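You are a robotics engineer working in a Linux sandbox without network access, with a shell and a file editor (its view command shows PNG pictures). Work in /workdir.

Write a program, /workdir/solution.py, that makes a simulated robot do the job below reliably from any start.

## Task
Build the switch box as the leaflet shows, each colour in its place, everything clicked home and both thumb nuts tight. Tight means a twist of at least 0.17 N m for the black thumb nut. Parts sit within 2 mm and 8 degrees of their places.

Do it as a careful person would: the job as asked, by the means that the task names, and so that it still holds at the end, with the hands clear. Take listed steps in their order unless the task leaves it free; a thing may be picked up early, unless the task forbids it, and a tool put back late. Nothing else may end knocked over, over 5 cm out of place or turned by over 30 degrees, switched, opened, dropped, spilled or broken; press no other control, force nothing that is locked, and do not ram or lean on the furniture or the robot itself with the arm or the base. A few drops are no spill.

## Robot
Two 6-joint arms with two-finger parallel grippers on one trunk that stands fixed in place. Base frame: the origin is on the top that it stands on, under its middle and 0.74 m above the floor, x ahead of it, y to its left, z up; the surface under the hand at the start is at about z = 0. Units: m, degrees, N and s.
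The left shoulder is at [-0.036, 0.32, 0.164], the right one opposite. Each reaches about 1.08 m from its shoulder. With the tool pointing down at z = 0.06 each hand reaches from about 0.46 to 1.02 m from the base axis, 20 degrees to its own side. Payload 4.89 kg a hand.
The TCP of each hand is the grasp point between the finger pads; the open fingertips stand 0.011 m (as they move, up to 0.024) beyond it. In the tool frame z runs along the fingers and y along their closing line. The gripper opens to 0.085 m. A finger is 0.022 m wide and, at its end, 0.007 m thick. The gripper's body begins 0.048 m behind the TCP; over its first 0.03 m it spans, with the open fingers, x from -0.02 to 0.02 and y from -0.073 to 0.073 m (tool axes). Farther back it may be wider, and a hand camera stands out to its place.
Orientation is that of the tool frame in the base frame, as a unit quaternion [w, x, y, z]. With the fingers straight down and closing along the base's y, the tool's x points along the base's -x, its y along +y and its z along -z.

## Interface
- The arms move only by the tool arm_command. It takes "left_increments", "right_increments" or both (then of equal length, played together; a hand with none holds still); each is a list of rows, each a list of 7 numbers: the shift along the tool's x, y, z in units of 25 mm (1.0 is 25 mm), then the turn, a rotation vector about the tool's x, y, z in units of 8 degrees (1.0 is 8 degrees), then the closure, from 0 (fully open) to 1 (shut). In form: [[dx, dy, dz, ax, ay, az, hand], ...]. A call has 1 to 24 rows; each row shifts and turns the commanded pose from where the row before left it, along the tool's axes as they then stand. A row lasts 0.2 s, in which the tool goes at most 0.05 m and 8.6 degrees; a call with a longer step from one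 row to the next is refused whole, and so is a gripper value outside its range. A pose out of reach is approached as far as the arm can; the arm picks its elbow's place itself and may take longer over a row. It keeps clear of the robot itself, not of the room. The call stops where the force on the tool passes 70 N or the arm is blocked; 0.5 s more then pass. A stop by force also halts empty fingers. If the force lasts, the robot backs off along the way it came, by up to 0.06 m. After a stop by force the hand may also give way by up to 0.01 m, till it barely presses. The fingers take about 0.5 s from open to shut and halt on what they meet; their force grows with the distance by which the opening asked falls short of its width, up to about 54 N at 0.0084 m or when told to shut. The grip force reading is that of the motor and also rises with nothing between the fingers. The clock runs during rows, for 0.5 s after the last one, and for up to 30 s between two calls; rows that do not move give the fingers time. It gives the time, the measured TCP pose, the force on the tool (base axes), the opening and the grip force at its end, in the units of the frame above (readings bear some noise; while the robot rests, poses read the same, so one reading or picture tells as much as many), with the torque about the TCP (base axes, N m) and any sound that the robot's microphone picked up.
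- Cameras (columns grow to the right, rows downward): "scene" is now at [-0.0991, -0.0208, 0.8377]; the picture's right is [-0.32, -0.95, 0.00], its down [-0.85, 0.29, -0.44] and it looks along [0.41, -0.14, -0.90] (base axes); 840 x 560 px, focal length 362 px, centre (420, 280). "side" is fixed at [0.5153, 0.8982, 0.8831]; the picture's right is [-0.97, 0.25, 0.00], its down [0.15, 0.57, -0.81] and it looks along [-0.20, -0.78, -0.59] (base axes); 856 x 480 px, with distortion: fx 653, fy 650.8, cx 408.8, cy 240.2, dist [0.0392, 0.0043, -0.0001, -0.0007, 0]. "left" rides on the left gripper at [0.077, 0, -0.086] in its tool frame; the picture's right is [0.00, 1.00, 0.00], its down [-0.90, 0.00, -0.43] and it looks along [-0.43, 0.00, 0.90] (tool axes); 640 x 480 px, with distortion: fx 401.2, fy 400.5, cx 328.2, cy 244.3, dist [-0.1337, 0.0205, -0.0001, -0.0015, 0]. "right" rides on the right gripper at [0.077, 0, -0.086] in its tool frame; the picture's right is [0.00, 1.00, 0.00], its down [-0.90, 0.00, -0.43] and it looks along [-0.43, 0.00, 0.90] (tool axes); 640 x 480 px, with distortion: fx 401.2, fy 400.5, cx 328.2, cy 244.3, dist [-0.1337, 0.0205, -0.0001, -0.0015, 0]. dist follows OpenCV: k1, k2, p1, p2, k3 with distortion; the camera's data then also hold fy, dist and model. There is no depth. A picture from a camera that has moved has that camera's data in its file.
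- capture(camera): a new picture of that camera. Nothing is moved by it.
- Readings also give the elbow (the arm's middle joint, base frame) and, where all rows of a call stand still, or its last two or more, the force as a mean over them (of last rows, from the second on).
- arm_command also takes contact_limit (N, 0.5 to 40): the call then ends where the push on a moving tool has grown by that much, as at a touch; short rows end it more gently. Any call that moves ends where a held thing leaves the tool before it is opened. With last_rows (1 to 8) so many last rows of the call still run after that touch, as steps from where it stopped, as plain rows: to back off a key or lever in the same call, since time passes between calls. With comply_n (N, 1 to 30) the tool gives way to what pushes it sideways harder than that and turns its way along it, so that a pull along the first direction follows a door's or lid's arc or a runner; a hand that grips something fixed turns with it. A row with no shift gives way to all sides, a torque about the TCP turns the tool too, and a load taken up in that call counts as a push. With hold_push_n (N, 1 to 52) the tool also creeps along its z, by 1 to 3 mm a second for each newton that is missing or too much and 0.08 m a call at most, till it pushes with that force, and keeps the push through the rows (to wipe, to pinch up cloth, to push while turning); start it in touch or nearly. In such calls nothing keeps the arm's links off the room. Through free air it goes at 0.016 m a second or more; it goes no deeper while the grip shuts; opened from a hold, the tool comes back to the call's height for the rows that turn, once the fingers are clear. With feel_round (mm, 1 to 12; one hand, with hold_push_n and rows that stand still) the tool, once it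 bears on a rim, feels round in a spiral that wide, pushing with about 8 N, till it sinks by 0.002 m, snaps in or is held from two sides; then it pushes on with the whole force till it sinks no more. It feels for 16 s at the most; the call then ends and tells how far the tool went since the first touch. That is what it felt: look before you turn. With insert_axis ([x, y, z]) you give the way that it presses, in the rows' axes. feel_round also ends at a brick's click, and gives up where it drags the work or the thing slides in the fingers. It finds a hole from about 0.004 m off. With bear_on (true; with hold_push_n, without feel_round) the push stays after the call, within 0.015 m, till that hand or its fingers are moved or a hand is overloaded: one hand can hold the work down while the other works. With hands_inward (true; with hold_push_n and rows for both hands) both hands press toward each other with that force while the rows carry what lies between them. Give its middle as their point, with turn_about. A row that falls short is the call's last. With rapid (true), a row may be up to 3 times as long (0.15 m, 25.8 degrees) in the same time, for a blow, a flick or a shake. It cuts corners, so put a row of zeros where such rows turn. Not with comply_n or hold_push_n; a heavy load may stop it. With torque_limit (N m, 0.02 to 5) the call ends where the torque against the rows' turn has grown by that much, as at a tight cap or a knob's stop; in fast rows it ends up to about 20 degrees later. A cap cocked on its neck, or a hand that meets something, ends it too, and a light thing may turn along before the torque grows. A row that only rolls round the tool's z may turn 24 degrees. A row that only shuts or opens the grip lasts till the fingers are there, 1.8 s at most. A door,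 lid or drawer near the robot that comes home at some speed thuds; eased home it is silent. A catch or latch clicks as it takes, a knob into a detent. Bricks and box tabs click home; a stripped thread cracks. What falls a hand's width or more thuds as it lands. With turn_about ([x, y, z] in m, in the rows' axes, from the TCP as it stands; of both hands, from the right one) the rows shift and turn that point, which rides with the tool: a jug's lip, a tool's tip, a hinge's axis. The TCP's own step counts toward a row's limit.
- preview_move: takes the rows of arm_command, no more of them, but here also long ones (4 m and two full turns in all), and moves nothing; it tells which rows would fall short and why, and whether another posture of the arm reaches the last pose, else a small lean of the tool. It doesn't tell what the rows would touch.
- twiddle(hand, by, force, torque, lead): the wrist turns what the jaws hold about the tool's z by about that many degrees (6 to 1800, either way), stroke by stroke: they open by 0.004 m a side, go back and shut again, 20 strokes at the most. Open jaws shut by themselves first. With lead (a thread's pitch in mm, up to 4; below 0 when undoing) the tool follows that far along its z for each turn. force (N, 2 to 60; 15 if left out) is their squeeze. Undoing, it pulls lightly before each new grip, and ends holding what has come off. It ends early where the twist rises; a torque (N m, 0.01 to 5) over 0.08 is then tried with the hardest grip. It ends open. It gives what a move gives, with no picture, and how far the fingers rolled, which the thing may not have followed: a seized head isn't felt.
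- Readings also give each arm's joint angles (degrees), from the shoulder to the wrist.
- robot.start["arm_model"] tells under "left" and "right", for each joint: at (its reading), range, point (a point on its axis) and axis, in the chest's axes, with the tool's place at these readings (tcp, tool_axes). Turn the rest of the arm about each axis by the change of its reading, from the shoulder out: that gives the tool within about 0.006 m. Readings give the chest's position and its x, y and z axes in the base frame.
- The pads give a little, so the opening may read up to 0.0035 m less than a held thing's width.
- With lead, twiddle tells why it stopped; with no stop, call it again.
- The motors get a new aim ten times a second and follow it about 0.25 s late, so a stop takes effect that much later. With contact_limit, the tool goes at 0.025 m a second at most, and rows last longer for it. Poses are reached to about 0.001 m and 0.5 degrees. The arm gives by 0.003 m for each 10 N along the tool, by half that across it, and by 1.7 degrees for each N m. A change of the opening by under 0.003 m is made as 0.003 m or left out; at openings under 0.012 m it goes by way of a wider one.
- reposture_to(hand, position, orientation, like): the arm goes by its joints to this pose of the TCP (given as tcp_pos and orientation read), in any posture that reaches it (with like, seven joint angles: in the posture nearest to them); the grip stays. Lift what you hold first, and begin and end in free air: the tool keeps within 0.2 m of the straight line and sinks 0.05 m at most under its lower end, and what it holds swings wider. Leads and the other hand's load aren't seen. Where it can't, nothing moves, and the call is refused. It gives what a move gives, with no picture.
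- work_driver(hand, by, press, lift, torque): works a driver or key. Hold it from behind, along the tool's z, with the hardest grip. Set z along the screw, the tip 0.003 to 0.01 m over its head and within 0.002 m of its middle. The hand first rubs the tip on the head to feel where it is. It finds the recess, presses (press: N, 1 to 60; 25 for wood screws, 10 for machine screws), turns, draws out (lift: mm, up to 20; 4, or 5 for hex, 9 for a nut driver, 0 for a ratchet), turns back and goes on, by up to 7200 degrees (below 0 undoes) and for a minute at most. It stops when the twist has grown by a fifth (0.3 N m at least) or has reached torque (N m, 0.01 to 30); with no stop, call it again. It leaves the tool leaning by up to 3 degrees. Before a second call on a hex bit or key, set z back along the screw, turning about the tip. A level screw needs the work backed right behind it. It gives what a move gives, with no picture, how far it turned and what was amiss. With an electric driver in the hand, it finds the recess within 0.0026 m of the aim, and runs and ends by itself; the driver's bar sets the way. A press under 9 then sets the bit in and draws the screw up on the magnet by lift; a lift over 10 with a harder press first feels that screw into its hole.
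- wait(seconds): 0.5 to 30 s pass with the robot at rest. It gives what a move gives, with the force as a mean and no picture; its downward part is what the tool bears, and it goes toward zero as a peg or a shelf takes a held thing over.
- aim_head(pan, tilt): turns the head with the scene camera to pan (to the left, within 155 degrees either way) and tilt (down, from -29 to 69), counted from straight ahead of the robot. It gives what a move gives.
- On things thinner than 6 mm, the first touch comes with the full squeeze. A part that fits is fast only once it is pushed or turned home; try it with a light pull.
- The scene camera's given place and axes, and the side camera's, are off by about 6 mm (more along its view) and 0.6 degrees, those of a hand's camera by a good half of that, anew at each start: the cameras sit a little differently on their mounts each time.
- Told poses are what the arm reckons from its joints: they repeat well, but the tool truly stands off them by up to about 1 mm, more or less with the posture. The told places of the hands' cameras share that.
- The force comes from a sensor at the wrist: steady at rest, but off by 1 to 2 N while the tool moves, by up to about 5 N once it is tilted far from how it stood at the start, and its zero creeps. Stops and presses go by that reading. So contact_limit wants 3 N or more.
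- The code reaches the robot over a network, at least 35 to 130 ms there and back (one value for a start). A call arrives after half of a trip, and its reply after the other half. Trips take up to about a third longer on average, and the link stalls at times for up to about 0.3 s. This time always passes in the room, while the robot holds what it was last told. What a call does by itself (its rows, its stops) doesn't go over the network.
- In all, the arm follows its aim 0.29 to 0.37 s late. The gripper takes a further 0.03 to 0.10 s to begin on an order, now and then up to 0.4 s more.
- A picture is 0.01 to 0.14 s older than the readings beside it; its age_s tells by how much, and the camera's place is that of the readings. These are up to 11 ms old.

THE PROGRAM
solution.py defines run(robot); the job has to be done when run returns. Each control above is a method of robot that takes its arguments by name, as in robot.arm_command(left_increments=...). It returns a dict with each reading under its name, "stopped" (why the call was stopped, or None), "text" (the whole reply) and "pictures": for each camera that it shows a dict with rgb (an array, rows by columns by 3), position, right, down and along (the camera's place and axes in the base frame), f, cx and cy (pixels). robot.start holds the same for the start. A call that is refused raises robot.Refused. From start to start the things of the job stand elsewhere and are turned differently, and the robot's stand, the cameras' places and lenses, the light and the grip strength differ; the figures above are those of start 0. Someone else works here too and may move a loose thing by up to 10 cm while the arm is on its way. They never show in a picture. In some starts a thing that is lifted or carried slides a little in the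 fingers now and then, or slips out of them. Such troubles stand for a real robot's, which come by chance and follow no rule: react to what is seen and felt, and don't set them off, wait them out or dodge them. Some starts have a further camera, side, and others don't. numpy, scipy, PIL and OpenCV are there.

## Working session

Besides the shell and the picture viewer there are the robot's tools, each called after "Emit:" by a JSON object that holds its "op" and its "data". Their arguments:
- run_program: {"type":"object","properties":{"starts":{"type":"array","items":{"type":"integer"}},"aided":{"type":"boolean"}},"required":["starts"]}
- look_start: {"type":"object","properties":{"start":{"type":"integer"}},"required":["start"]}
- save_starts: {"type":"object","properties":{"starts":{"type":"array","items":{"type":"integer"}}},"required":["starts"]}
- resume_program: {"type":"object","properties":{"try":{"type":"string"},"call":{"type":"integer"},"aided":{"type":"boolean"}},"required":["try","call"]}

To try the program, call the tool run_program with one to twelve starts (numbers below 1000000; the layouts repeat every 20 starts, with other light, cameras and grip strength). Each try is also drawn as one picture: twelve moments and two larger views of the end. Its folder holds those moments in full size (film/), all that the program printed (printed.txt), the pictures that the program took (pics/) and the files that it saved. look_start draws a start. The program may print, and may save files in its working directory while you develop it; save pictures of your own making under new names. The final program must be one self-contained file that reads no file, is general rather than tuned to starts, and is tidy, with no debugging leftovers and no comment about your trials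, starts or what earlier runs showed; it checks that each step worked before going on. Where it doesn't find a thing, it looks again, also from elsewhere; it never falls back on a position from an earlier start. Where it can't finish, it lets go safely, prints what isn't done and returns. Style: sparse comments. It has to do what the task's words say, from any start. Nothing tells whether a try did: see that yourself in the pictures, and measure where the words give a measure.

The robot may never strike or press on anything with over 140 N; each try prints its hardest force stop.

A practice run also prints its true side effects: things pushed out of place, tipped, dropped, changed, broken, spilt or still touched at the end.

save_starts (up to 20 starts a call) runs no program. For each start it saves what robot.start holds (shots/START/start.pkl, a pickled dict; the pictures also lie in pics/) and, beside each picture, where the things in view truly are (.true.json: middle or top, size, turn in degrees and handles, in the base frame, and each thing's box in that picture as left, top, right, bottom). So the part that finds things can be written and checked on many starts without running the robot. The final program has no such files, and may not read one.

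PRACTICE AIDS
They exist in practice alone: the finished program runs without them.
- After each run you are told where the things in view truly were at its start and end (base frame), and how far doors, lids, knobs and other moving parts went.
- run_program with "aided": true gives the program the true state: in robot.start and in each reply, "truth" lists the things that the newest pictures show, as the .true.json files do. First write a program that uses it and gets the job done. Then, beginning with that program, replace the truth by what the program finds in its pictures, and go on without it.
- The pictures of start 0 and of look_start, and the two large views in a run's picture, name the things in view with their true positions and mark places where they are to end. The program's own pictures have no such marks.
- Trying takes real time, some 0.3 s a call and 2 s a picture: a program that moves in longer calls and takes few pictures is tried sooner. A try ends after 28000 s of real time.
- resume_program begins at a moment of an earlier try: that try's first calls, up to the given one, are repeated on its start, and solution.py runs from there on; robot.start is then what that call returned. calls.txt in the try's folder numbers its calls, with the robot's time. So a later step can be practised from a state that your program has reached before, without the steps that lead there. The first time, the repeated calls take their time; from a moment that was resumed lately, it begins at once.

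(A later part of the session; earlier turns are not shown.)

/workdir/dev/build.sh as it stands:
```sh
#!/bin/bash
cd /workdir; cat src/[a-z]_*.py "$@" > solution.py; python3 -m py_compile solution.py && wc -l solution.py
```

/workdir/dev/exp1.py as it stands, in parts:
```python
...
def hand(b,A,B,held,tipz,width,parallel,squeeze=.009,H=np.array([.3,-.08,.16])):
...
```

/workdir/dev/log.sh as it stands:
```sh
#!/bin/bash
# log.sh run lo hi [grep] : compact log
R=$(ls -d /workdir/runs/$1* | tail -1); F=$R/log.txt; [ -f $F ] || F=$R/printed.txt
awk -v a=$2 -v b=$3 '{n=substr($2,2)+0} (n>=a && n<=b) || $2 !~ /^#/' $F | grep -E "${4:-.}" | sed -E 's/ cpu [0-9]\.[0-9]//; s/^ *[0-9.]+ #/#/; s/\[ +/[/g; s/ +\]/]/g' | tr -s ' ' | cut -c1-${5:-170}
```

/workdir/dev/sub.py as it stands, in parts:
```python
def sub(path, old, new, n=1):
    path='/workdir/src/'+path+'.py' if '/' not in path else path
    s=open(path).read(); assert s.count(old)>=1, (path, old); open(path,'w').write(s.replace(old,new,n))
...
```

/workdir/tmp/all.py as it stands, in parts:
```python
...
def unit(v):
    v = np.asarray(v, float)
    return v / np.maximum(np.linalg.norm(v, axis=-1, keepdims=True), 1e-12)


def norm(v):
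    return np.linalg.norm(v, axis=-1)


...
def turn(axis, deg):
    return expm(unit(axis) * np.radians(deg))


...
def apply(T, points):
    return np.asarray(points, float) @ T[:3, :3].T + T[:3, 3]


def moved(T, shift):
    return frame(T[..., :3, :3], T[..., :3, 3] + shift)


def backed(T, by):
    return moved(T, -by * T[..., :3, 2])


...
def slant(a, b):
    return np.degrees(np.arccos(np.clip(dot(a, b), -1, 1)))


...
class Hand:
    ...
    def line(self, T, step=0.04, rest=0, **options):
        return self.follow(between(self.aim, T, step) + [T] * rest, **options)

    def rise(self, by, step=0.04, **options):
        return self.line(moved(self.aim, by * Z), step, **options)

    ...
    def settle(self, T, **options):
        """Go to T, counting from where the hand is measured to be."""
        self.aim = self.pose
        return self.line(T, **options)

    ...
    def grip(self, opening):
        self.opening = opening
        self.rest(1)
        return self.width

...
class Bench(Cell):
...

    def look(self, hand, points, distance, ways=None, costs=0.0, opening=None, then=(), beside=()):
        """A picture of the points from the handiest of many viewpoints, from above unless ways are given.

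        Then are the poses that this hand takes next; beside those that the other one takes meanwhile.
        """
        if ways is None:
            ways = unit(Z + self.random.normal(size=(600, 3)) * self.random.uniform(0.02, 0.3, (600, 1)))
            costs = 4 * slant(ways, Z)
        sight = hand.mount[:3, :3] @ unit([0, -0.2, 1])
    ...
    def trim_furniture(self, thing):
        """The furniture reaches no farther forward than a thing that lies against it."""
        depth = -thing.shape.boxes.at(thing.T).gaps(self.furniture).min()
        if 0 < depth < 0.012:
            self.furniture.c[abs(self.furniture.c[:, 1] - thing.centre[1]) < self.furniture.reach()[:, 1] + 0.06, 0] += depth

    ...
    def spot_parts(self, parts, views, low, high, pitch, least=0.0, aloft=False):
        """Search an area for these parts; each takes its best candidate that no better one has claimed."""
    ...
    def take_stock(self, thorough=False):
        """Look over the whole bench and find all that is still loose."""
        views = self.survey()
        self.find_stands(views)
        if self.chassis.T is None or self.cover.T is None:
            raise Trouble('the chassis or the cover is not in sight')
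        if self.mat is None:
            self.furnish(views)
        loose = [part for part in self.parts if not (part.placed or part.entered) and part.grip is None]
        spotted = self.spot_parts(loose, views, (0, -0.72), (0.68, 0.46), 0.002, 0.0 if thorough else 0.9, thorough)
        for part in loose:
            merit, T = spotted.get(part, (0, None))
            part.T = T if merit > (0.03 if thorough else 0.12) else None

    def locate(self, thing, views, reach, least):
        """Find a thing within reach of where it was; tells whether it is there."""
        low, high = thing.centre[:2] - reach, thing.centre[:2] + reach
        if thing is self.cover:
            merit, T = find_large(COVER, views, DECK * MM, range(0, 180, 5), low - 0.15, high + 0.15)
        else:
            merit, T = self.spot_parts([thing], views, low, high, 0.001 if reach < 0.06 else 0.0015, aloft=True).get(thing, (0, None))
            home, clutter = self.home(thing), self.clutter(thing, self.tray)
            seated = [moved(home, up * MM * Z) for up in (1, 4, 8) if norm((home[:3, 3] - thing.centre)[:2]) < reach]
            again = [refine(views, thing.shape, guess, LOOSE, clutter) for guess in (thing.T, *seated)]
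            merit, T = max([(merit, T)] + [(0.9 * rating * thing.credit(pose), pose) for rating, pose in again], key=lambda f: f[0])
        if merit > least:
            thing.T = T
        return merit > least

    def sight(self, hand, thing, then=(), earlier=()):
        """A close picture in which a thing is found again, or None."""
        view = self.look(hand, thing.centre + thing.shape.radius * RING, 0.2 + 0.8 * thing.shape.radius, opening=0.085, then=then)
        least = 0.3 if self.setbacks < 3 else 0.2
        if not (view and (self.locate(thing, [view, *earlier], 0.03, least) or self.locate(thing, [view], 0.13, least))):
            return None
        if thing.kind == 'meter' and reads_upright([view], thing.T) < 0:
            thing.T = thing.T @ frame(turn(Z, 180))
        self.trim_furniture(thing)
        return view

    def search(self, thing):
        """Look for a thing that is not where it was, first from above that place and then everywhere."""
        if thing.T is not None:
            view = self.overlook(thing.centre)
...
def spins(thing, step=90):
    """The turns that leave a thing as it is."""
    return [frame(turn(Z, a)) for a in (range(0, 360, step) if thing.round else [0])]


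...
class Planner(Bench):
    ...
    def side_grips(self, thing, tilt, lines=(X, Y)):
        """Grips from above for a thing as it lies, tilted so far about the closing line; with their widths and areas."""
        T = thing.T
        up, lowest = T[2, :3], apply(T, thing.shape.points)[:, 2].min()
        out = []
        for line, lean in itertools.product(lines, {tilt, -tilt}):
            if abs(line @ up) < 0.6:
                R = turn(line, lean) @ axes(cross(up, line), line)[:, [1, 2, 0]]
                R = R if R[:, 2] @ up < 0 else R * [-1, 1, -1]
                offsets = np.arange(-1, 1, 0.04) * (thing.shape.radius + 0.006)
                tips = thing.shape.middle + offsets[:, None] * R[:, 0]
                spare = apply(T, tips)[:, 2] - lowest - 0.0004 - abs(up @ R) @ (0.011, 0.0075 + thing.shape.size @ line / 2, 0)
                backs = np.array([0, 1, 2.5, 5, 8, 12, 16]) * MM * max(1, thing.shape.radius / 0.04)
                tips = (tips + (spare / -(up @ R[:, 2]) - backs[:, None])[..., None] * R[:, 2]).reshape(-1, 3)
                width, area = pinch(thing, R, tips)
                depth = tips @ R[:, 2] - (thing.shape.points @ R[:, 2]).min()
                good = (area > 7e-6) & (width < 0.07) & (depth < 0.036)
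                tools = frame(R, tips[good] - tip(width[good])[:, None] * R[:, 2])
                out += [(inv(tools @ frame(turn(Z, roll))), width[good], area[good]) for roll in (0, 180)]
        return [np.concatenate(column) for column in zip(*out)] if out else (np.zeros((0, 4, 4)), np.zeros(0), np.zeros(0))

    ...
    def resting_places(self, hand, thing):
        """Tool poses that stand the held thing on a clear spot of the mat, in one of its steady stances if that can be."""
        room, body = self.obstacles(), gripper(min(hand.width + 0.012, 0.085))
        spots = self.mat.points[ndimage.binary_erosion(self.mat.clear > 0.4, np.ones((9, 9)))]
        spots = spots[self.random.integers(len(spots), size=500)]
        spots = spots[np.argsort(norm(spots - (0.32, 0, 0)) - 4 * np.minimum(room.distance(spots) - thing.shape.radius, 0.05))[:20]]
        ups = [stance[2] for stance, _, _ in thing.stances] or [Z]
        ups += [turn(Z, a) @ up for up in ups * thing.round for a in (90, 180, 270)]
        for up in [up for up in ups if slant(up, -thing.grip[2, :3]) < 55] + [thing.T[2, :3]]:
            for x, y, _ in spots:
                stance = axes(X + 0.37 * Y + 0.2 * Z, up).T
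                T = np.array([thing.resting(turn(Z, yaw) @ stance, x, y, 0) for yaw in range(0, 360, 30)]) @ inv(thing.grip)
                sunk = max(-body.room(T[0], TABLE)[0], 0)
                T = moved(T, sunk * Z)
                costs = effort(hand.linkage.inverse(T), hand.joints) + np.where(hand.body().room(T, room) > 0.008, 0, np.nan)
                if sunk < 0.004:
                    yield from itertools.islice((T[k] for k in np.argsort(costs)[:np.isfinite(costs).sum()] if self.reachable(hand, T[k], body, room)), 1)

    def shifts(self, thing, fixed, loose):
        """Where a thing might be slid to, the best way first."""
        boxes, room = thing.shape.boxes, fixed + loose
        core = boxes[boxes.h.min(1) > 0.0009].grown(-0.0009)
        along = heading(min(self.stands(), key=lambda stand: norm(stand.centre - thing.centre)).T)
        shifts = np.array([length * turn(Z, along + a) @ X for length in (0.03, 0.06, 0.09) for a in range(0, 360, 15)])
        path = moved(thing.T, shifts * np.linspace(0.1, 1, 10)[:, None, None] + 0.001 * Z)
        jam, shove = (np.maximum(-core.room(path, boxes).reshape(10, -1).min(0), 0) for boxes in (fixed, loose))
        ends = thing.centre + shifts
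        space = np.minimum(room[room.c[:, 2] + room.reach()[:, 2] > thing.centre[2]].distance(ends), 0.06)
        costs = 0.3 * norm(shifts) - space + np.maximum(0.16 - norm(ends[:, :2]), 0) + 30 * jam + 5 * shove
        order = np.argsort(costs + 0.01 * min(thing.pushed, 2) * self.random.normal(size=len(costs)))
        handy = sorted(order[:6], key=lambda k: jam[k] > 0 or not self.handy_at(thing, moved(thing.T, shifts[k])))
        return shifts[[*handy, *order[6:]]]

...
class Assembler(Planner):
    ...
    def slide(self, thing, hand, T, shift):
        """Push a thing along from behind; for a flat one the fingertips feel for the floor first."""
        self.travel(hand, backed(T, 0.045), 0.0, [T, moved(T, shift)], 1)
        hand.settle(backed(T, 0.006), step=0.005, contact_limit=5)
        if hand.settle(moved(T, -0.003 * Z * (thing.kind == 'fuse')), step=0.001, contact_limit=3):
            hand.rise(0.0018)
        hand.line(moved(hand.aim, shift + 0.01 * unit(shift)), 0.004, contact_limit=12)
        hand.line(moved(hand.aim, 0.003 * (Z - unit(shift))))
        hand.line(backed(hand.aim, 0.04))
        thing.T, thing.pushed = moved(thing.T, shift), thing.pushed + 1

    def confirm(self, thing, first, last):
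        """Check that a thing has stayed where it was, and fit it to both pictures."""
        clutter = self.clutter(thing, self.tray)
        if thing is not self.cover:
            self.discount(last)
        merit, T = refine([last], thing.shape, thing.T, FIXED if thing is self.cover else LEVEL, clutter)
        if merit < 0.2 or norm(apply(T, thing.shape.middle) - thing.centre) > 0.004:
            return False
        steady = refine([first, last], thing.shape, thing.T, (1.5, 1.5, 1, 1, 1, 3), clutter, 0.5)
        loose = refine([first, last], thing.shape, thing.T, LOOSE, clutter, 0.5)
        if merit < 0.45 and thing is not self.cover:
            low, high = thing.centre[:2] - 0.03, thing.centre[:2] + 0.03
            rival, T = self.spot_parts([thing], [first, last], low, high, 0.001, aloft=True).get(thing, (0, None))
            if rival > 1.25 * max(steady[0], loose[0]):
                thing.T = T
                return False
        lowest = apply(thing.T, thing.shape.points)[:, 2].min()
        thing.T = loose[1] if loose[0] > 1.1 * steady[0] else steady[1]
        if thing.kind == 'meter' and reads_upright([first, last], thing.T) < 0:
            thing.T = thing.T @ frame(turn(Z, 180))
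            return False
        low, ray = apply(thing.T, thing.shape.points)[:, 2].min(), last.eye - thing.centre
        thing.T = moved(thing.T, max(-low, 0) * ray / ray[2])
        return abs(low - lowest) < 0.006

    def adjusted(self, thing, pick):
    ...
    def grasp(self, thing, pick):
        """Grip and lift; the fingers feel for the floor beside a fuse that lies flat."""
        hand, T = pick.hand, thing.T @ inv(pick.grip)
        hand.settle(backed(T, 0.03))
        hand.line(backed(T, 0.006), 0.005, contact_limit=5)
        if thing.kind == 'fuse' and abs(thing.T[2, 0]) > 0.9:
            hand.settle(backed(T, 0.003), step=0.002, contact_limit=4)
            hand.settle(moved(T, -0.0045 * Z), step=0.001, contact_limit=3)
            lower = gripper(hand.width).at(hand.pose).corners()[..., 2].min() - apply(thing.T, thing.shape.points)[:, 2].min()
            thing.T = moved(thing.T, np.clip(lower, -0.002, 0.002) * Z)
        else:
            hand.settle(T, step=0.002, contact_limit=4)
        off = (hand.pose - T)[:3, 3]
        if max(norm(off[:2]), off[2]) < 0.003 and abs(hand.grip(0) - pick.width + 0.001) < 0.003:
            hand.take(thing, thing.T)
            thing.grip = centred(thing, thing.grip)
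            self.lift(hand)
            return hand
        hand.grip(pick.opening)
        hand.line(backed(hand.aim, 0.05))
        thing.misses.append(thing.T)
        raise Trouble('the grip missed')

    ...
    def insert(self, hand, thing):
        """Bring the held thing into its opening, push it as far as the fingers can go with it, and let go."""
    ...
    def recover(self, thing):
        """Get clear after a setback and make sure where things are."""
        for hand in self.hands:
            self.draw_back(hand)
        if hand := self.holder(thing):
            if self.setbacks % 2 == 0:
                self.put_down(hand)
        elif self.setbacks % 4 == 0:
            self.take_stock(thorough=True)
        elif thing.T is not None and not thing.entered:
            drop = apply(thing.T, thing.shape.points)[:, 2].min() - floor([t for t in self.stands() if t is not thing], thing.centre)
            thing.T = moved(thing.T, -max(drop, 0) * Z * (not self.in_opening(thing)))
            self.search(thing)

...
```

View /workdir/tmp/m.png

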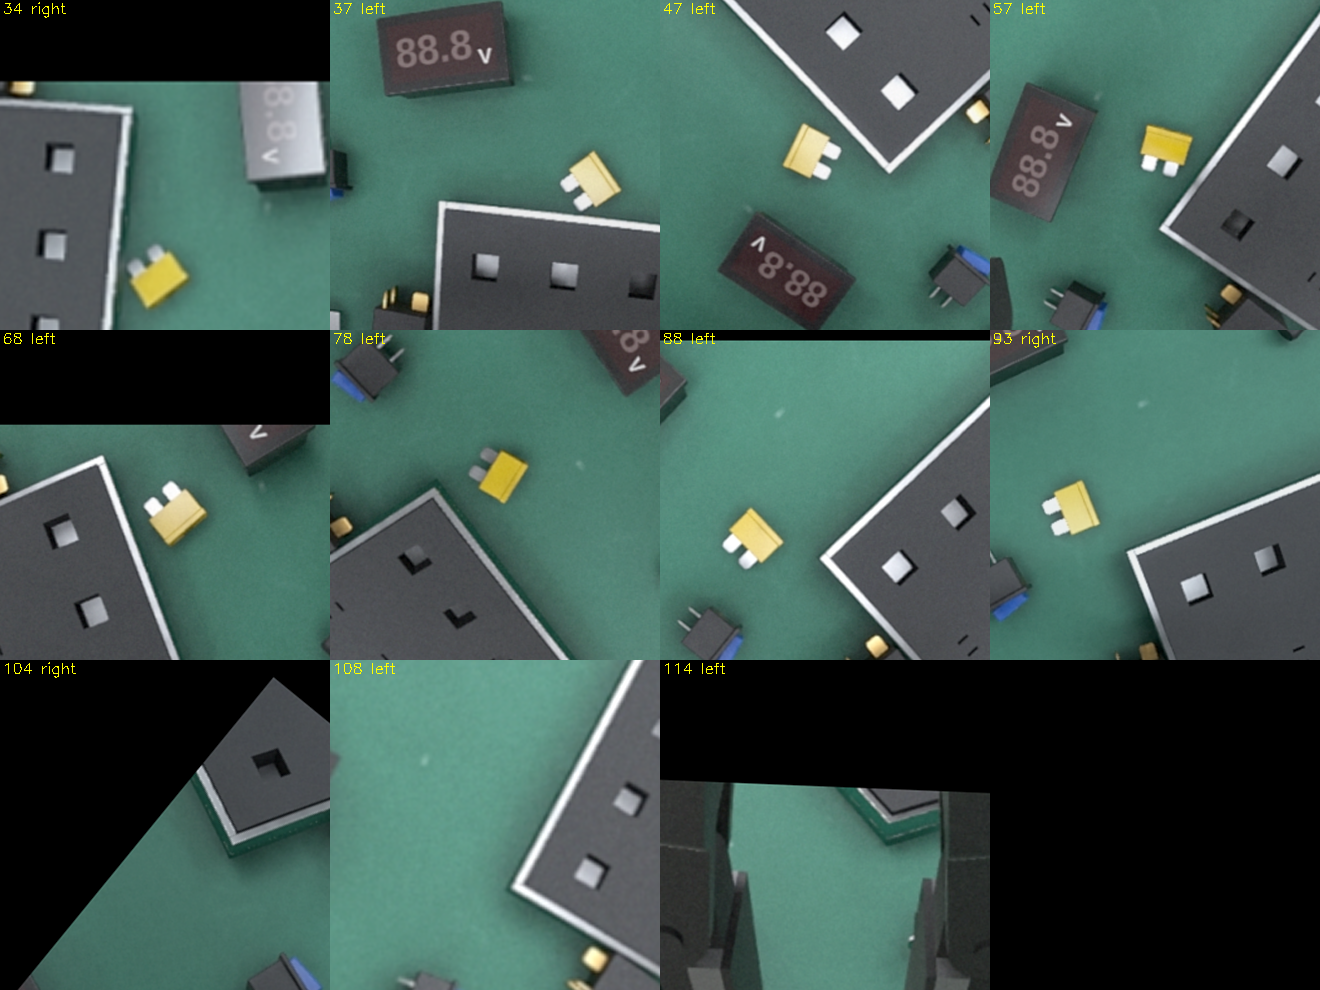

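```bash
cd /workdir; dev/log.sh 035_start12 56 75 '' 200 | head -40; cat src/e_find.py | sed -n 60,251p
```

```text
#56 spot yrocker 0.52
#56 now [266. 46. 7.]
#56 any_pick blue rocker -> pick left w18.4 o29.4 tilt0 p[17.7 0. 17.4]
#56 any_pick red lamp -> pick left w9.5 o20.5 tilt0 p[12.8 0. 21.1]
#56 any_pick green lamp -> pick left w9.5 o20.5 tilt0 p[-12.8 0. 21.1]
#56 any_pick yellow lamp -> pick left w9.5 o20.5 tilt0 p[12.8 0. 21.1]
#56 any_pick blue lamp -> pick left w28.6 o33.6 tilt8 p[9.2 -2.8 21.4]
#56 ===== blue lamp [400. -145. 6.]
#56 any_pick blue lamp -> pick left w28.6 o33.6 tilt8 p[9.2 -2.8 21.4]
#58 spot blamp 0.58
#58 any_pick blue lamp -> pick left w28.6 o33.6 tilt6 p[9.2 -2.8 21.5]
#60 confirm True merit 0.58 0.50 change [-0. -0. 0.] at [400. -145.9 6.] low 0.0 up [-0.99 -0. 0.1]
#66 lift 27.0 39.6:-1(0,-0) 79.7:-1(-0,0)
#66 pick_up blue lamp -> left
#67 gauge left 1 merit 0.65 change [-0.28 -0. -0.1 -0.23 -27.96 0.54] w 28.5
#67 put_down left TROUBLE no room to put it down
#67 recover blue lamp -> None
#68 gauge left 1 merit 0.65 change [-0.11 0. 0.11 -0.04 -2.32 0.05] w 28.5
#73 put_down left -> None
#75 spot blamp 0.56
#75 now [189. 4. 6.]
    """Two channels that give the direction of edges and are near 1 in size wherever one is clear."""
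    image = cv2.GaussianBlur(image, (0, 0), 0.6).reshape(*image.shape[:2], -1)
    gx, gy = np.gradient(image, axis=(0, 1))
    size = (gx * gx + gy * gy).sum(-1) + faint ** 2
    return [(gx * gx - gy * gy).sum(-1) / size, (2 * gx * gy).sum(-1) / size]


class Chart:
    """A patch of the bench from straight above, put together from the steepest views."""

    def __init__(self, views, low, high, pitch, height):
        self.low, self.pitch = np.array(low, float), pitch
        self.size = [fft.next_fast_len(int(n), True) for n in (np.array(high) - low) / pitch]
        grid = self.low + pitch * np.moveaxis(np.indices(self.size), 0, -1)
        self.points = np.dstack([grid, height(grid) if callable(height) else np.full(self.size, height)])
        total, weight, self.clear = 0, 1e-12, np.zeros(self.size, np.float32)
        for view in views:
            shown = view.shows(self.points[::3, ::3]).astype(np.float32)
            shown = cv2.resize(cv2.erode(shown, np.ones((3, 3))), None, fx=3, fy=3)[:self.size[0], :self.size[1]]
            if shown.any():
                colour = view.sample(view.colour, view.project(self.points))
                w = shown ** 4 * (unit(view.eye - self.points)[..., 2] ** 60 + 1e-7)
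                total, weight = total + w[..., None] * colour, weight + w
                self.clear = np.maximum(self.clear, shown * likeness(colour, 'mat'))
        self.colour = (total / weight[..., None] if np.ndim(weight) else np.zeros((*self.size, 3))).astype(np.float32)
        self.seen = np.broadcast_to(weight > 1e-9, self.size)
        self.edges = [fft.rfft2(e * self.seen) for e in edge_field(self.colour, 0.025 + 0.04 * self.colour.mean(-1))]
        self.spectrum = functools.cache(lambda material: fft.rfft2(likeness(self.colour, material) * self.seen))

    def correlate(self, spectra, layers):
        return fft.irfft2(sum(s * fft.rfft2(np.float32(layer), self.size).conj() for s, layer in zip(spectra, layers)), self.size)

    def match(self, shape, stance, yaws, count, where=True):
        """The best places for a shape in this stance: score, x, y and turn about the vertical."""
        n = int(shape.radius / self.pitch) + 3
        grid = np.moveaxis(np.mgrid[-3 * n - 1:3 * n + 2, -3 * n - 1:3 * n + 2], 0, -1).reshape(-1, 2) * self.pitch / 3
        faces = shape.cast(shape.middle + np.c_[grid, np.ones(len(grid))] @ stance, np.tile(-stance[2], (len(grid), 1)))
        names = shape.materials[faces].reshape(6 * n + 3, -1)
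        materials = [m for m in sorted(set(names.flat)) if m]
        weights = np.array([(names == m).sum() for m in materials]) ** 0.4
        best, turns = np.full(self.size, -99, np.float32), np.zeros(self.size)
        for yaw in yaws:
            spin = cv2.getRotationMatrix2D((3 * n + 1, 3 * n + 1), float(yaw), 1)
            masks = [cv2.resize(cv2.warpAffine(np.float32(names == m), spin, names.shape), (2 * n + 1,) * 2, interpolation=cv2.INTER_AREA)
                     for m in materials]
            field = edge_field(np.dstack(masks), 0.2)
            score = np.log(np.maximum(self.correlate(self.edges, field) / np.hypot(*field).sum(), 0.02))
            for m, mask, weight in zip(materials, masks, weights / weights.sum()):
                score += 1.5 * weight * np.log(abs(self.correlate([self.spectrum(m)], [mask / mask.sum()])) + 0.05)
            score = np.roll(score, (n, n), (0, 1))
            turns[score > best] = yaw
            best = np.maximum(best, score)
        peaks = np.argwhere((best == ndimage.maximum_filter(best, max(3, n // 2))) & self.seen & where)
        peaks = peaks[np.argsort(-best[tuple(peaks.T)])[:count]]
        return [(np.exp(best[i, j]), *self.points[i, j, :2], turns[i, j]) for i, j in peaks]


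class Thing:
    """Something to find: its shape, the ways it may lie, and where it is."""

    def __init__(self, name, shape, stances=(), seat=(0, 0, 0)):
        self.name, self.kind, self.shape, self.stances = name, name.split()[-1], shape, stances
        self.seat = frame(p=np.array(seat) * MM)
        self.round = self.kind in ('nut', 'lamp')
        self.T = self.grip = None
        self.entered = self.placed = False
        self.misses, self.pushed = [], 0

    @property
    def centre(self):
        return apply(self.T, self.shape.middle)

    def credit(self, T):
        """Less than 1 for a pose at which the fingers have already failed to find the thing."""
        return 0.75 ** min(sum(norm((T - miss)[:3, 3]) < 0.002 and slant(T[:3, 2], miss[:3, 2]) < 10 for miss in self.misses), 2)

    def resting(self, R, x, y, floor):
        T = frame(R, np.array([x, y, 0]) - R @ self.shape.middle)
        return moved(T, (floor - apply(T, self.shape.points)[:, 2].min()) * Z)


LEVEL, LOOSE, FIXED = (2.5, 2.5, 0.5, 1, 1, 8), (2.5, 2.5, 3, 7, 7, 8), (6, 6, 1, 0.2, 0.2, 3)


def best_views(views, shape, T, count, clutter):
    """The views that show most of a thing, and most steeply."""
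    corners = apply(T, shape.boxes.corners().reshape(-1, 3))
    rated = []
    for view in views:
        way = view.eye - corners.mean(0)
        rated.append(view.shows(corners).mean() ** 3 * unit(way)[2] ** 2 / norm(way))
    return [(views[k], shape, np.eye(4), views[k].screens + clutter) for k in np.argsort(rated)[::-1][:count] if rated[k] > 0.15 * max(rated)]


def refine(views, shape, T, spread, clutter=Boxes(), slack=0.8):
    """Fit a rough pose; returns its merit and the pose."""
    sights = best_views(views, shape, T, 3, clutter)
    if not sights:
        return 0.0, T
    wide = int(2 + 0.4 * spread[0] * 2.2 / norm(sights[0][0].eye - T[:3, 3]))
    T, share = fit(sights, T, spread, wide, slack, (2.5, 1.5, 1, 1))
    return share * resemblance(sights, T), T


def find_large(shape, views, height, yaws, low=(0, -0.7), high=(0.7, 0.7), z=0.0, pattern=None, clutter=Boxes()):
    """Merit and pose of a thing that stands level; its pattern lies at that height."""
    chart, pattern = Chart(views, low, high, 0.004, height + z), pattern or shape
    found = [refine(views, shape, flat(x, y, yaw + half, z) @ frame(p=-pattern.middle * [1, 1, 0]), FIXED, clutter)
             for _, x, y, yaw in chart.match(pattern, np.eye(3), yaws, 3) for half in ((0, 180) if len(yaws) > 30 else (0,))]
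    return max(found, key=lambda f: f[0], default=(0.0, None))


def over(stand, points, margin=0.0):
    local = (np.asarray(points)[..., :2] - stand.T[:2, 3]) @ stand.T[:2, :2]
    return (abs(local) < stand.shape.size[:2] / 2 + margin).all(-1)


def top(stand):
    return stand.T[2, 3] + {'tray': FOAM, 'chassis': PLATE, 'cover': DECK}[stand.kind] * MM


def floor(stands, points, margin=0.0):
    return np.max([over(stand, points, margin) * top(stand) for stand in stands] + [np.zeros(np.shape(points)[:-1])], 0)


def guesses(thing, stands, R, x, y):
    """The ways a part may rest at this spot, each with how far it may be off."""
    spot = np.array([x, y, 0])
    low = float(floor(stands, spot, -0.003))
    for height in {low, float(floor(stands, spot, 0.003))}:
        yield thing.resting(R, x, y, height), LEVEL
    for stand in stands:
        if over(stand, spot, -0.003):
            if stand.kind == 'chassis':
                yield from ((thing.resting(R, x, y, z * MM), LOOSE) for z in (PLATE + 1, SOCKET))
                yield from ((thing.resting(turn(stand.T[:3, :3] @ way, 27) @ R, x, y, PLATE * MM), LOOSE) for way in (X, -X, Y, -Y))
            elif R[2, 2] > 0.9 and thing.kind in ('fuse', 'rocker', 'relay'):
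                yield thing.resting(R, x, y, top(stand) - 0.0065), (2.5, 2.5, 2, 3, 3, 8)
        elif over(stand, spot, thing.shape.radius) and top(stand) < low + 0.02:
            local = apply(inv(stand.T), spot) * [1, 1, 0]
            half = stand.shape.size * [0.5, 0.5, 0] - [0.003, 0.003, 0]
            away = stand.T[:3, :3] @ (local - np.clip(local, -half, half))
            yield from ((thing.resting(turn(cross(Z, away), lean) @ R, x, y, low), LOOSE) for lean in (15, 30))


def candidates(thing, views, chart, stands, where, count, least=0.0):
    """Fitted poses of a part with their merits."""
    spots = [(score * weight, weight, turn(Z, yaw) @ stance, x, y) for stance, yaws, weight in thing.stances if weight >= least
             for score, x, y, yaw in chart.match(thing.shape, stance, yaws, count, where)]
    spots.sort(key=lambda spot: -spot[0])
    found = []
    for yaw, some in ((0, count), (12, 2), (-12, 2)):
        for score, weight, R, x, y in spots[:some]:
            for T, spread in guesses(thing, stands, turn(Z, yaw) @ R, x, y) if score > 0.3 * spots[0][0] else ():
                merit, T = refine(views, thing.shape, T, spread)
                found.append((merit * weight * (0.93 if spread is LOOSE else 1), T))
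        if any(merit > 0.5 for merit, _ in found):
            break
    return found


def reads_upright(views, T):
    """Above zero if the meter's face reads 88.8 V from this side, below zero if from the other."""
    text = np.zeros((64, 160), np.float32)
    for x, y in itertools.product((27, 59, 107), (21, 42)):
        cv2.ellipse(text, (x, y), (11, 10), 0, 0, 360, 1.0, 5)
    cv2.polylines(text, [np.array([(135, 39), (144, 59), (153, 39)])], False, 3.0, 4)
    grid = np.dstack([*np.meshgrid(np.linspace(-20, 20, 160), np.linspace(8, -8, 64)), np.full((64, 160), 3.5)]) * MM

    def detail(image):
        return unit((cv2.GaussianBlur(image, (0, 0), 3) - cv2.GaussianBlur(image, (0, 0), 12)).ravel())

    faces = [view.sample(view.colour, view.project(apply(T, grid))).sum(-1) for view in views if view.shows(apply(T, grid[::9, ::9])).all()]
    return sum(detail(face) @ (detail(text) - detail(text)[::-1]) for face in faces)


def make_parts():
    """The small parts in the leaflet's order, with the ways they may lie and their seats."""
    full, half = range(0, 360, 15), range(0, 180, 15)
    up, down, deck = np.eye(3), turn(X, 180), PLATE + DECK
    flanks = [(turn(X, 88), full, 0.8), (turn(X, -88), full, 0.8)]
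    fuses = [Thing(f'{c} fuse', fuse(c), [(turn(Y, -87), full, 1), (up, half, 0.9), (down, half, 0.85), flanks[0]], (x, 0, SOCKET))
             for c, x in FUSE_X.items()]
    relay = Thing('relay', RELAY, [(turn(X, 90), full, 1), (turn(X, -90), full, 0.97), (turn(Y, 90), full, 0.8),
                                   (turn(Y, -90), full, 0.8), (down, full, 0.8), (up, half, 0.7)], (-52, 0, SOCKET))
    nuts = [Thing(f'{k} nut', NUT, [(up, [0], 1), (down, [0], 0.97), (turn(X, 90), full, 0.8)], (x, 0, deck))
            for k, x in (('first', -97), ('second', 97))]
    meter = Thing('meter', METER, [(up, range(0, 180, 10), 1), (down, half, 0.7), (turn(Y, 86), full, 0.7), *flanks], (-52, 0, deck))
    lying = [(turn(Y, -84), full, 1), (turn(Y, 84), full, 0.97), (up, full, 0.9), (turn(X, 169), full, 0.7), *flanks]
    rockers = [Thing(f'{c} rocker', rocker(c), lying, (x, -9, deck)) for c, x in PANEL_X.items()]
    lamps = [Thing(f'{c} lamp', lamp(c), [(turn(Y, -84), full, 1), (up, [0], 0.8)], (x, 17, deck)) for c, x in PANEL_X.items()]
    return [*fuses, relay, *nuts, meter, *rockers, *lamps]
```

```bash
cd /workdir; cat dev/sub.py; python3 - <<'E'
import sys; sys.path.insert(0,'dev')
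from sub import *
sub('h_grasp',"""        costs = 0.3 * norm(shifts) - space + np.maximum(0.16 - norm(ends[:, :2]), 0) + 30 * jam + 5 * shove
""","""        jam += 0.002 * (unit(shifts) @ thing.T[:3, 2] > 0.6)
        costs = 0.3 * norm(shifts) - space + np.maximum(0.16 - norm(ends[:, :2]), 0) + 30 * jam + 5 * shove
""")
sub('h_grasp','''"""Where a thing might be slid to, the best way first."""''','''"""Where a thing might be slid to, the best way first; a push on its pins would jam it."""''')
sub('h_grasp',"""        ups = [stance[2] for stance, _, _ in thing.stances] or [Z]
        ups += [turn(Z, a) @ up for up in ups * thing.round for a in (90, 180, 270)]
        for up in [up for up in ups if slant(up, -thing.grip[2, :3]) < 55] + [thing.T[2, :3]]:
""","""        wrist = -thing.grip[2, :3]
        ups = [max((spin[:3, :3] @ stance[2] for spin in spins(thing, 10)), key=wrist.dot) for stance, _, _ in thing.stances] or [Z]
        for up in [up for up in ups if slant(up, wrist) < 55] + [thing.T[2, :3]]:
""")
sub('i_job',"""        hand.settle(backed(T, 0.006), step=0.005, contact_limit=5)
        if hand.settle(moved(T, -0.003 * Z * (thing.kind == 'fuse')), step=0.001, contact_limit=3):
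            hand.rise(0.0018)
        hand.line(moved(hand.aim, shift + 0.01 * unit(shift)), 0.004, contact_limit=12)
        hand.line(moved(hand.aim, 0.003 * (Z - unit(shift))))
        hand.line(backed(hand.aim, 0.04))
        thing.T, thing.pushed = moved(thing.T, shift), thing.pushed + 1
""","""        hand.settle(backed(T, 0.006), step=0.005, contact_limit=5)
        if hand.settle(moved(T, -0.003 * Z * (thing.kind == 'fuse')), step=0.001, contact_limit=3):
            hand.rise(0.0018)
        if hand.aim[2, 3] < T[2, 3] + 0.006:
            start = hand.aim
            hand.line(moved(start, shift + 0.01 * unit(shift)), 0.004, contact_limit=12)
            thing.T = moved(thing.T, (hand.aim - start)[:3, 3] * [1, 1, 0] - 0.01 * unit(shift))
            hand.line(moved(hand.aim, 0.003 * (Z - unit(shift))))
        hand.line(backed(hand.aim, 0.04))
        thing.pushed += 1
""")
sub('i_job',"""        low, ray = apply(thing.T, thing.shape.points)[:, 2].min(), last.eye - thing.centre
        thing.T = moved(thing.T, max(-low, 0) * ray / ray[2])
        return abs(low - lowest) < 0.006
""","""        sunk = thing.lowest - lowest
        thing.surface(last.eye)
        return abs(sunk) < 0.006
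""")
sub('i_job',"""        lowest = apply(thing.T, thing.shape.points)[:, 2].min()
        thing.T = loose[1]""","""        lowest = thing.lowest
        thing.T = loose[1]""")
sub('i_job',"""min() - apply(thing.T, thing.shape.points)[:, 2].min()""","""min() - thing.lowest""")
sub('i_job',"""drop = apply(thing.T, thing.shape.points)[:, 2].min() - floor""","""drop = thing.lowest - floor""")
sub('h_grasp',"""up, lowest = T[2, :3], apply(T, thing.shape.points)[:, 2].min()""","""up, lowest = T[2, :3], thing.lowest""")
sub('e_find',"""    def credit(self, T):""","""    @property
    def lowest(self):
        return apply(self.T, self.shape.points)[:, 2].min()

    def surface(self, eye):
        \"\"\"Bring a pose that reaches under the bench top up along the line of sight.\"\"\"
        ray = eye - self.centre
        self.T = moved(self.T, max(-self.lowest, 0) * ray / ray[2])

    def credit(self, T):""")
sub('g_bench',"""        if merit > least:
            thing.T = T
        return""","""        if merit > least:
            thing.T = T
            thing.surface(views[0].eye)
        return""")
sub('g_bench',"""        self.trim_furniture(thing)
        return view
""","""        self.trim_furniture(thing)
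        for other in self.loose() if thing.pushed or thing.misses else ():
            if other is not thing and other.T is not None and norm(other.centre - thing.centre) < 0.08:
                self.locate(other, [view], 0.05, 0.35)
        return view
""")
sub('g_bench',"""        loose = [part for part in self.parts if not (part.placed or part.entered) and part.grip is None]
        spotted = self.spot_parts(loose, views, (0, -0.72), (0.68, 0.46), 0.002, 0.0 if thorough else 0.9, thorough)
        for part in loose:
""","""        spotted = self.spot_parts(self.loose(), views, (0, -0.72), (0.68, 0.46), 0.002, 0.0 if thorough else 0.9, thorough)
        for part in self.loose():
""")
sub('g_bench',"""    def look(self, hand,""","""    def loose(self):
        return [part for part in self.parts if not (part.placed or part.entered) and part.grip is None]

    def look(self, hand,""")
E
grep -n "shape.points)\[:, 2\].min()" src/*.py; cat src/d_view.py
```

```text
def sub(path, old, new, n=1):
    path='/workdir/src/'+path+'.py' if '/' not in path else path
    s=open(path).read(); assert s.count(old)>=1, (path, old); open(path,'w').write(s.replace(old,new,n))
def between(path, a, b, new):
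    path='/workdir/src/'+path+'.py' if '/' not in path else path
    s=open(path).read(); i=s.index(a); j=s.index(b,i) if b else len(s); open(path,'w').write(s[:i]+new+s[j:])
src/e_find.py:134:        return apply(self.T, self.shape.points)[:, 2].min()
src/e_find.py:147:        return moved(T, (floor - apply(T, self.shape.points)[:, 2].min()) * Z)
src/i_job.py:298:        high = moved(T, (STUD * MM + 0.012 - apply(self.home(thing), thing.shape.points)[:, 2].min()) * Z)


# ---------------------------------------------------------------- pictures

def camera_pose(picture):
    u, _, v = np.linalg.svd(np.array([picture['right'], picture['down'], picture['along']], float).T)
    return frame(u @ v, picture['position'])


class View:
    """A picture with its lens, its place and the boxes that block its sight."""

    def __init__(self, picture, T=None):
        self.rgb = np.ascontiguousarray(picture['rgb'][..., :3])
        self.T = camera_pose(picture) if T is None else T
        self.focal = np.array([picture['f'], picture.get('fy', picture['f'])], float)
        self.centre = np.array([picture['cx'], picture['cy']], float)
        self.dist = np.array(picture.get('dist', [0] * 5), float)
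        self.size = np.array(self.rgb.shape[1::-1])
        self.screens, self.trust = Boxes(), None
        self.mat = mat_colour([self])

    @property
    def eye(self):
        return self.T[:3, 3]

    def light(self):
        return cv2.GaussianBlur((self.rgb.astype(np.float32) / 255) ** 2.2, (0, 0), 0.6)

    def colour(self):
        """Scaled so that the mat has its usual colour."""
        return cv2.GaussianBlur(self.rgb.astype(np.float32), (0, 0), 0.7) * (np.array([0.545, 1, 0.83]) / self.mat).astype(np.float32)

    def project(self, points):
        q = (np.asarray(points, float) - self.eye) @ self.T[:3, :3]
        depth = np.maximum(q[..., 2], 1e-3)
        x, y = q[..., 0] / depth, q[..., 1] / depth
        r = np.minimum(x * x + y * y, 2.0)
        k1, k2, p1, p2, k3 = self.dist
        gain = 1 + r * (k1 + r * (k2 + r * k3))
        bent = np.stack([x * gain + 2 * p1 * x * y + p2 * (r + 2 * x * x), y * gain + p1 * (r + 2 * y * y) + 2 * p2 * x * y], -1)
        return bent * self.focal + self.centre

    def shows(self, points, screens=None, border=3):
        pixels = self.project(points)
        inside = ((pixels > border) & (pixels < self.size - 1 - border)).all(-1)
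        return inside & ~(self.screens if screens is None else screens).hide(self.eye, points)

    def sample(self, image, pixels, how=cv2.INTER_LINEAR):
        return cv2.remap(image, np.clip(pixels, -9, 9999).astype(np.float32), None, how, borderMode=cv2.BORDER_REPLICATE)


def mat_colour(views):
    rgb = np.concatenate([view.rgb[::8, ::8].reshape(-1, 3) for view in views]).astype(float)
    green = (rgb[:, 1] > 1.25 * rgb[:, 0]) & (rgb[:, 1] > 1.03 * rgb[:, 2]) & (rgb[:, 1] > 40)
    return np.median(rgb[green], 0) if green.sum() > 100 else np.array([60.0, 112, 93])


def outline(view, shape, T, screens):
    """Points on the edges that the view shows, with their normals in the picture and their worth."""
    eye = apply(inv(T), view.eye)
    front = (shape.normals @ eye > shape.offsets)[shape.sides]
    sharp = dot(*shape.normals[shape.sides.T]) < 0.7
    keep = (front.sum(1) == 1) | (front.all(1) & sharp)
    ends, sides = shape.edges[keep], shape.sides[keep]
    pixels = view.project(apply(T, ends))
    length = np.minimum(norm(pixels[:, 1] - pixels[:, 0]), 900)
    counts = np.ceil(length / max(2.0, length.sum() / 900)).astype(int) * (length > 0.4)
    edge = np.repeat(np.arange(len(ends)), counts)
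    share = (np.arange(len(edge)) - (np.cumsum(counts) - counts)[edge] + 0.5) / counts[edge]
    along = (ends[:, 1] - ends[:, 0])[edge]
    points = ends[edge, 0] + share[:, None] * along
    rays = points - eye
    across = unit(cross(along, rays)) * norm(rays)[:, None] / view.focal[0]
    faces = shape.cast(eye, np.concatenate([rays + k * across for k in (-0.03, 0.03, -2, 2)])).reshape(4, -1)
    own = (faces[:2, :, None] == sides[edge]).any((0, 2))
    other = shape.materials[faces[0]] != shape.materials[faces[1]]
    crease = dot(*shape.normals[faces[:2]]) < 0.7
    roomy = (shape.materials[faces[:2]] == shape.materials[faces[2:]]).all(0)
    worth = own * np.where(other, np.where(roomy, 1, 0.4), 0.3 * crease * (faces[:2] == faces[2:]).all(0))
    worth *= np.minimum((length / np.maximum(counts, 1))[edge] / 2, 1)
    keep = (worth > 0) & view.shows(apply(T, points), screens, 6)
    points, across = points[keep], across[keep]
    normals = unit(view.project(apply(T, points + across)) - view.project(apply(T, points)))
    tangents = unit(view.project(apply(T, points + 0.01 * along[keep])) - view.project(apply(T, points)))
    return points, unit(normals - dot(normals, tangents)[:, None] * tangents), worth[keep]


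def steps(view, pixels, normals, reach):
    """Steps in colour along each normal, in half pixels: how far off they lie and how clear they are."""
    offsets = np.arange(-2 * reach - 2, 2 * reach + 3) / 2
    lines = pixels[:, None] + offsets[:, None] * normals[:, None]
    colour = sum(view.sample(view.light, lines + k * normals[:, None, ::-1] * [1, -1], cv2.INTER_CUBIC) for k in (-0.8, 0.8)) / 2
    rise = norm(colour[:, 2:] - colour[:, :-2])
    contrast = (rise / (norm(colour[:, 2:] + colour[:, :-2]) / 2 + 0.25 * view.light[::16, ::16].mean()))[:, 1:-1]
    a, b, c = rise[:, :-2], rise[:, 1:-1], rise[:, 2:]
    places = offsets[2:-2] + 0.25 * np.clip((a - c) / np.minimum(a - 2 * b + c, -1e-9), -1, 1)
    trust = 1 if view.trust is None else view.sample(view.trust, lines[:, 2:-2])
    return places, trust * contrast ** 2 / (contrast ** 2 + 0.08 ** 2) * ((b >= a) & (b > c))


def linearise(sights, T, shifts, reach):
    """For each edge point: its pixels per move of T and per shift or swelling of a picture, its worth and the steps near it."""
    parts = []
    for k, (view, shape, parent, screens) in enumerate(sights):
        points, normals, worth = outline(view, shape, parent @ T, screens)
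        if len(points):
            pixels = view.project(apply(parent @ T, points))
            slope = np.stack([dot(view.project(apply(parent @ moved(T, 1e-5 * e), points)) - pixels, normals) for e in (X, Y, Z)], 1) / 1e-5
            arms = (points - sights[0][1].middle) @ T[:3, :3].T
            out = (pixels - pixels.mean(0)) / (norm(pixels.std(0)) + 1)
            J = np.c_[slope, cross(arms, slope), np.kron(np.eye(len(sights))[k], np.c_[normals, dot(out, normals)])]
            parts.append((J, worth, *steps(view, pixels + shifts[3 * k:3 * k + 2] + shifts[3 * k + 2] * out, normals, reach)))
    return [np.concatenate(column) for column in zip(*parts)]


def nudged(T, middle, step):
    R = expm(step[3:]) @ T[:3, :3]
    return frame(R, apply(T, middle) + step[:3] - R @ middle)


def best_jump(J, worth, clear, spread):
    """Try random moves for the one that meets the most steps."""
    random = np.random.default_rng(0)
    some = random.choice(len(J), 300, p=worth / worth.sum())
    J, clear, middle = J[some], clear[some], clear.shape[1] // 2
    moves = random.normal(size=(2500, 6)) * 1.3
    for blur, jitter in ((5, 0.25), (3.5, 0.12), (2.5, 0.06), (2, 0)):
        table = cv2.GaussianBlur(clear, (0, 1), blur) * blur * 2.5
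        cells = np.clip(np.rint(2 * (moves * spread) @ J.T).astype(int) + middle, 0, 2 * middle)
        merit = np.minimum(table, 1)[np.arange(len(J)), cells].mean(1) - 0.004 * (moves ** 2).sum(1)
        best = moves[np.argsort(-merit)[:40]]
        moves = np.r_[best, np.repeat(best, 20, 0) + random.normal(size=(800, 6)) * jitter]
    return best[0] * spread


def fit(sights, T, spread, wide=0, slack=0.01, reaches=(2.5, 2, 1.5, 1, 1)):
    """Draw a pose onto the edges in pictures; returns it with the share of edges met.

    A sight is a view, a shape, the frame that T counts from and the boxes that hide the shape. Spread tells how
    far T may be off along (mm) and about (degrees) that frame's axes. Wide is a first search and slack the error
    of each picture, both in pixels.
    """
    start, middle, share = T, sights[0][1].middle, 0.0
    shifts = np.zeros(3 * len(sights))
    slack = np.minimum((shifts[::3] + slack)[:, None], (9, 9, 0.25))
    spread = np.r_[np.array(spread, float) * np.repeat([MM, np.pi / 180], 3), slack.ravel()]
    if wide and (found := linearise(sights, T, shifts, wide)):
        T = nudged(T, middle, best_jump(found[0][:, :6], found[1], found[3], spread[:6]))
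    for reach in reaches:
        if not (found := linearise(sights, T, shifts, int(2 * reach) + 1)):
            return start, 0.0
        J, worth, places, clear = found
        off = np.r_[apply(T, middle) - apply(start, middle), logm(T[:3, :3] @ start[:3, :3].T), shifts]
        step = np.zeros(len(off))
        for _ in range(4):
            left = places - (J @ step)[:, None]
            pick = np.arange(len(J)), (clear * np.exp(-0.5 * (left / reach) ** 2)).argmax(1)
            weight = worth * clear[pick] / (1 + (left[pick] / (0.7 * reach)) ** 2) ** 2 / reach ** 2
            step = np.linalg.solve((J.T * weight) @ J + np.diag(spread ** -2), (J.T * weight) @ places[pick] - off / spread ** 2)
        T, shifts = nudged(T, middle, step[:6]), shifts + step[6:]
        share = (worth * clear[pick] * np.exp(-0.5 * (left[pick] / 0.7) ** 2)).sum() / worth.sum()
    return T, share
```

```bash
cd /workdir; export OMP_NUM_THREADS=1 OPENBLAS_NUM_THREADS=1; dev/build.sh dev/trace.py; timeout 500 python3 tmp/t_slide.py 2>&1 | tail -20 | cut -c1-200; rm -rf tmp/src036; cp -r src tmp/src036; dev/build.sh dev/trace.py
```

```text
2273 solution.py
start65 886 yellow lamp at [263. -21.   6.] low 0.0 pen 30.0 | pick left w28.6 o39.6 tilt 6 mid [-7.5  0.  -3.4] || push left shift [-58.  16.   0.] tilt 30 tip [25. -4.  5.] 0.4 1.0 s
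start68 1317 green lamp at [ 85. -48.   6.] low 0.0 pen 30.0 | pick left w10.6 o21.6 tilt 45 mid [-0.8  0.   7.1] || push left shift [ 52. -30.   0.] tilt 30 tip [-20.  12.   0.] 0.5 1.3 s
start70 855 blue lamp at [ 400. -145.    6.] low -0.1 pen 30.0 |  || push left shift [ 45. -78.   0.] tilt 15 tip [-7. 31.  3.] 0.6 3.4 s
start72 945 blue lamp at [ 401. -146.    6.] low 0.0 pen 30.0 | pick left w28.6 o33.6 tilt 6 mid [ 9.2  0.  -2.4] || push left shift [45. 78.  0.] tilt 30 tip [ -6. -23.   5.] 0.3 2.2 s
start75 953 blue lamp at [392. 125.   6.] low -0.0 pen 30.0 |  || push left shift [ 11. -28.   0.] tilt 30 tip [-1. 27.  0.] 0.8 2.8 s
start75 984 blue lamp at [392. 125.   8.] low 1.5 pen 30.0 |  || push left shift [ 22. -56.   0.] tilt 30 tip [-4. 36.  0.] 0.7 2.3 s
start74 151 yellow fuse at [401. -89.   2.] low 0.0 pen 30.0 |  || push left shift [ 8. 29.  0.] tilt 0 tip [ -0. -25.  -1.] 0.1 0.6 s
start74 989 relay at [333. -16.   8.] low -0.0 pen 30.0 |  || push left shift [-26.  15.   0.] tilt 30 tip [30. -7.  6.] 1.4 3.7 s
start76 550 green rocker at [95.  5.  7.] low -0.0 pen 30.0 |  || push left shift [ 58. -15.   0.] tilt 30 tip [-31.   8.   0.] 0.8 1.6 s
start76 680 blue rocker at [243. 185.   7.] low 0.1 pen 30.0 |  || push right shift [-26.  15.   0.] tilt 30 tip [ 15. -19.   6.] 1.6 1.6 s
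start78 691 red lamp at [ 299. -248.    6.] low 0.1 pen 30.0 | pick left w28.6 o39.6 tilt 6 mid [ 7.5  0.  -3.4] || push left shift [29. -8.  0.] tilt 30 tip [-25.   4.   5.] 0.4 3.6 s
start69 677 red lamp at [ 570. -213.    6.] low 0.0 pen -0.0 |  || push left shift [ 0. 90.  0.] tilt 30 tip [ -6. -35.   0.] 0.7 2.4 s
start69 679 red lamp at [ 568. -213.    6.] low -0.0 pen -0.0 |  || push left shift [ 0. 90.  0.] tilt 30 tip [ -6. -35.   1.] 0.7 2.4 s
start48 115 red fuse at [268. 121.  16.] low 13.3 pen 30.0 | pick right w18.2 o23.2 tilt 1 mid [-5.4 -0.   0.8] || push left shift [ 2. 60.  0.] tilt 15 tip [ -1. -33.   2.] 0.1 0.6 s
start48 209 red fuse at [265. 122.  12.] low 8.4 pen 30.0 | pick left w18.6 o29.6 tilt 15 mid [ 9.3  0.  -1.8] || push left shift [-14.  58.   0.] tilt 15 tip [ 11. -33.   3.] 0.1 0.5 s
2273 solution.py
```

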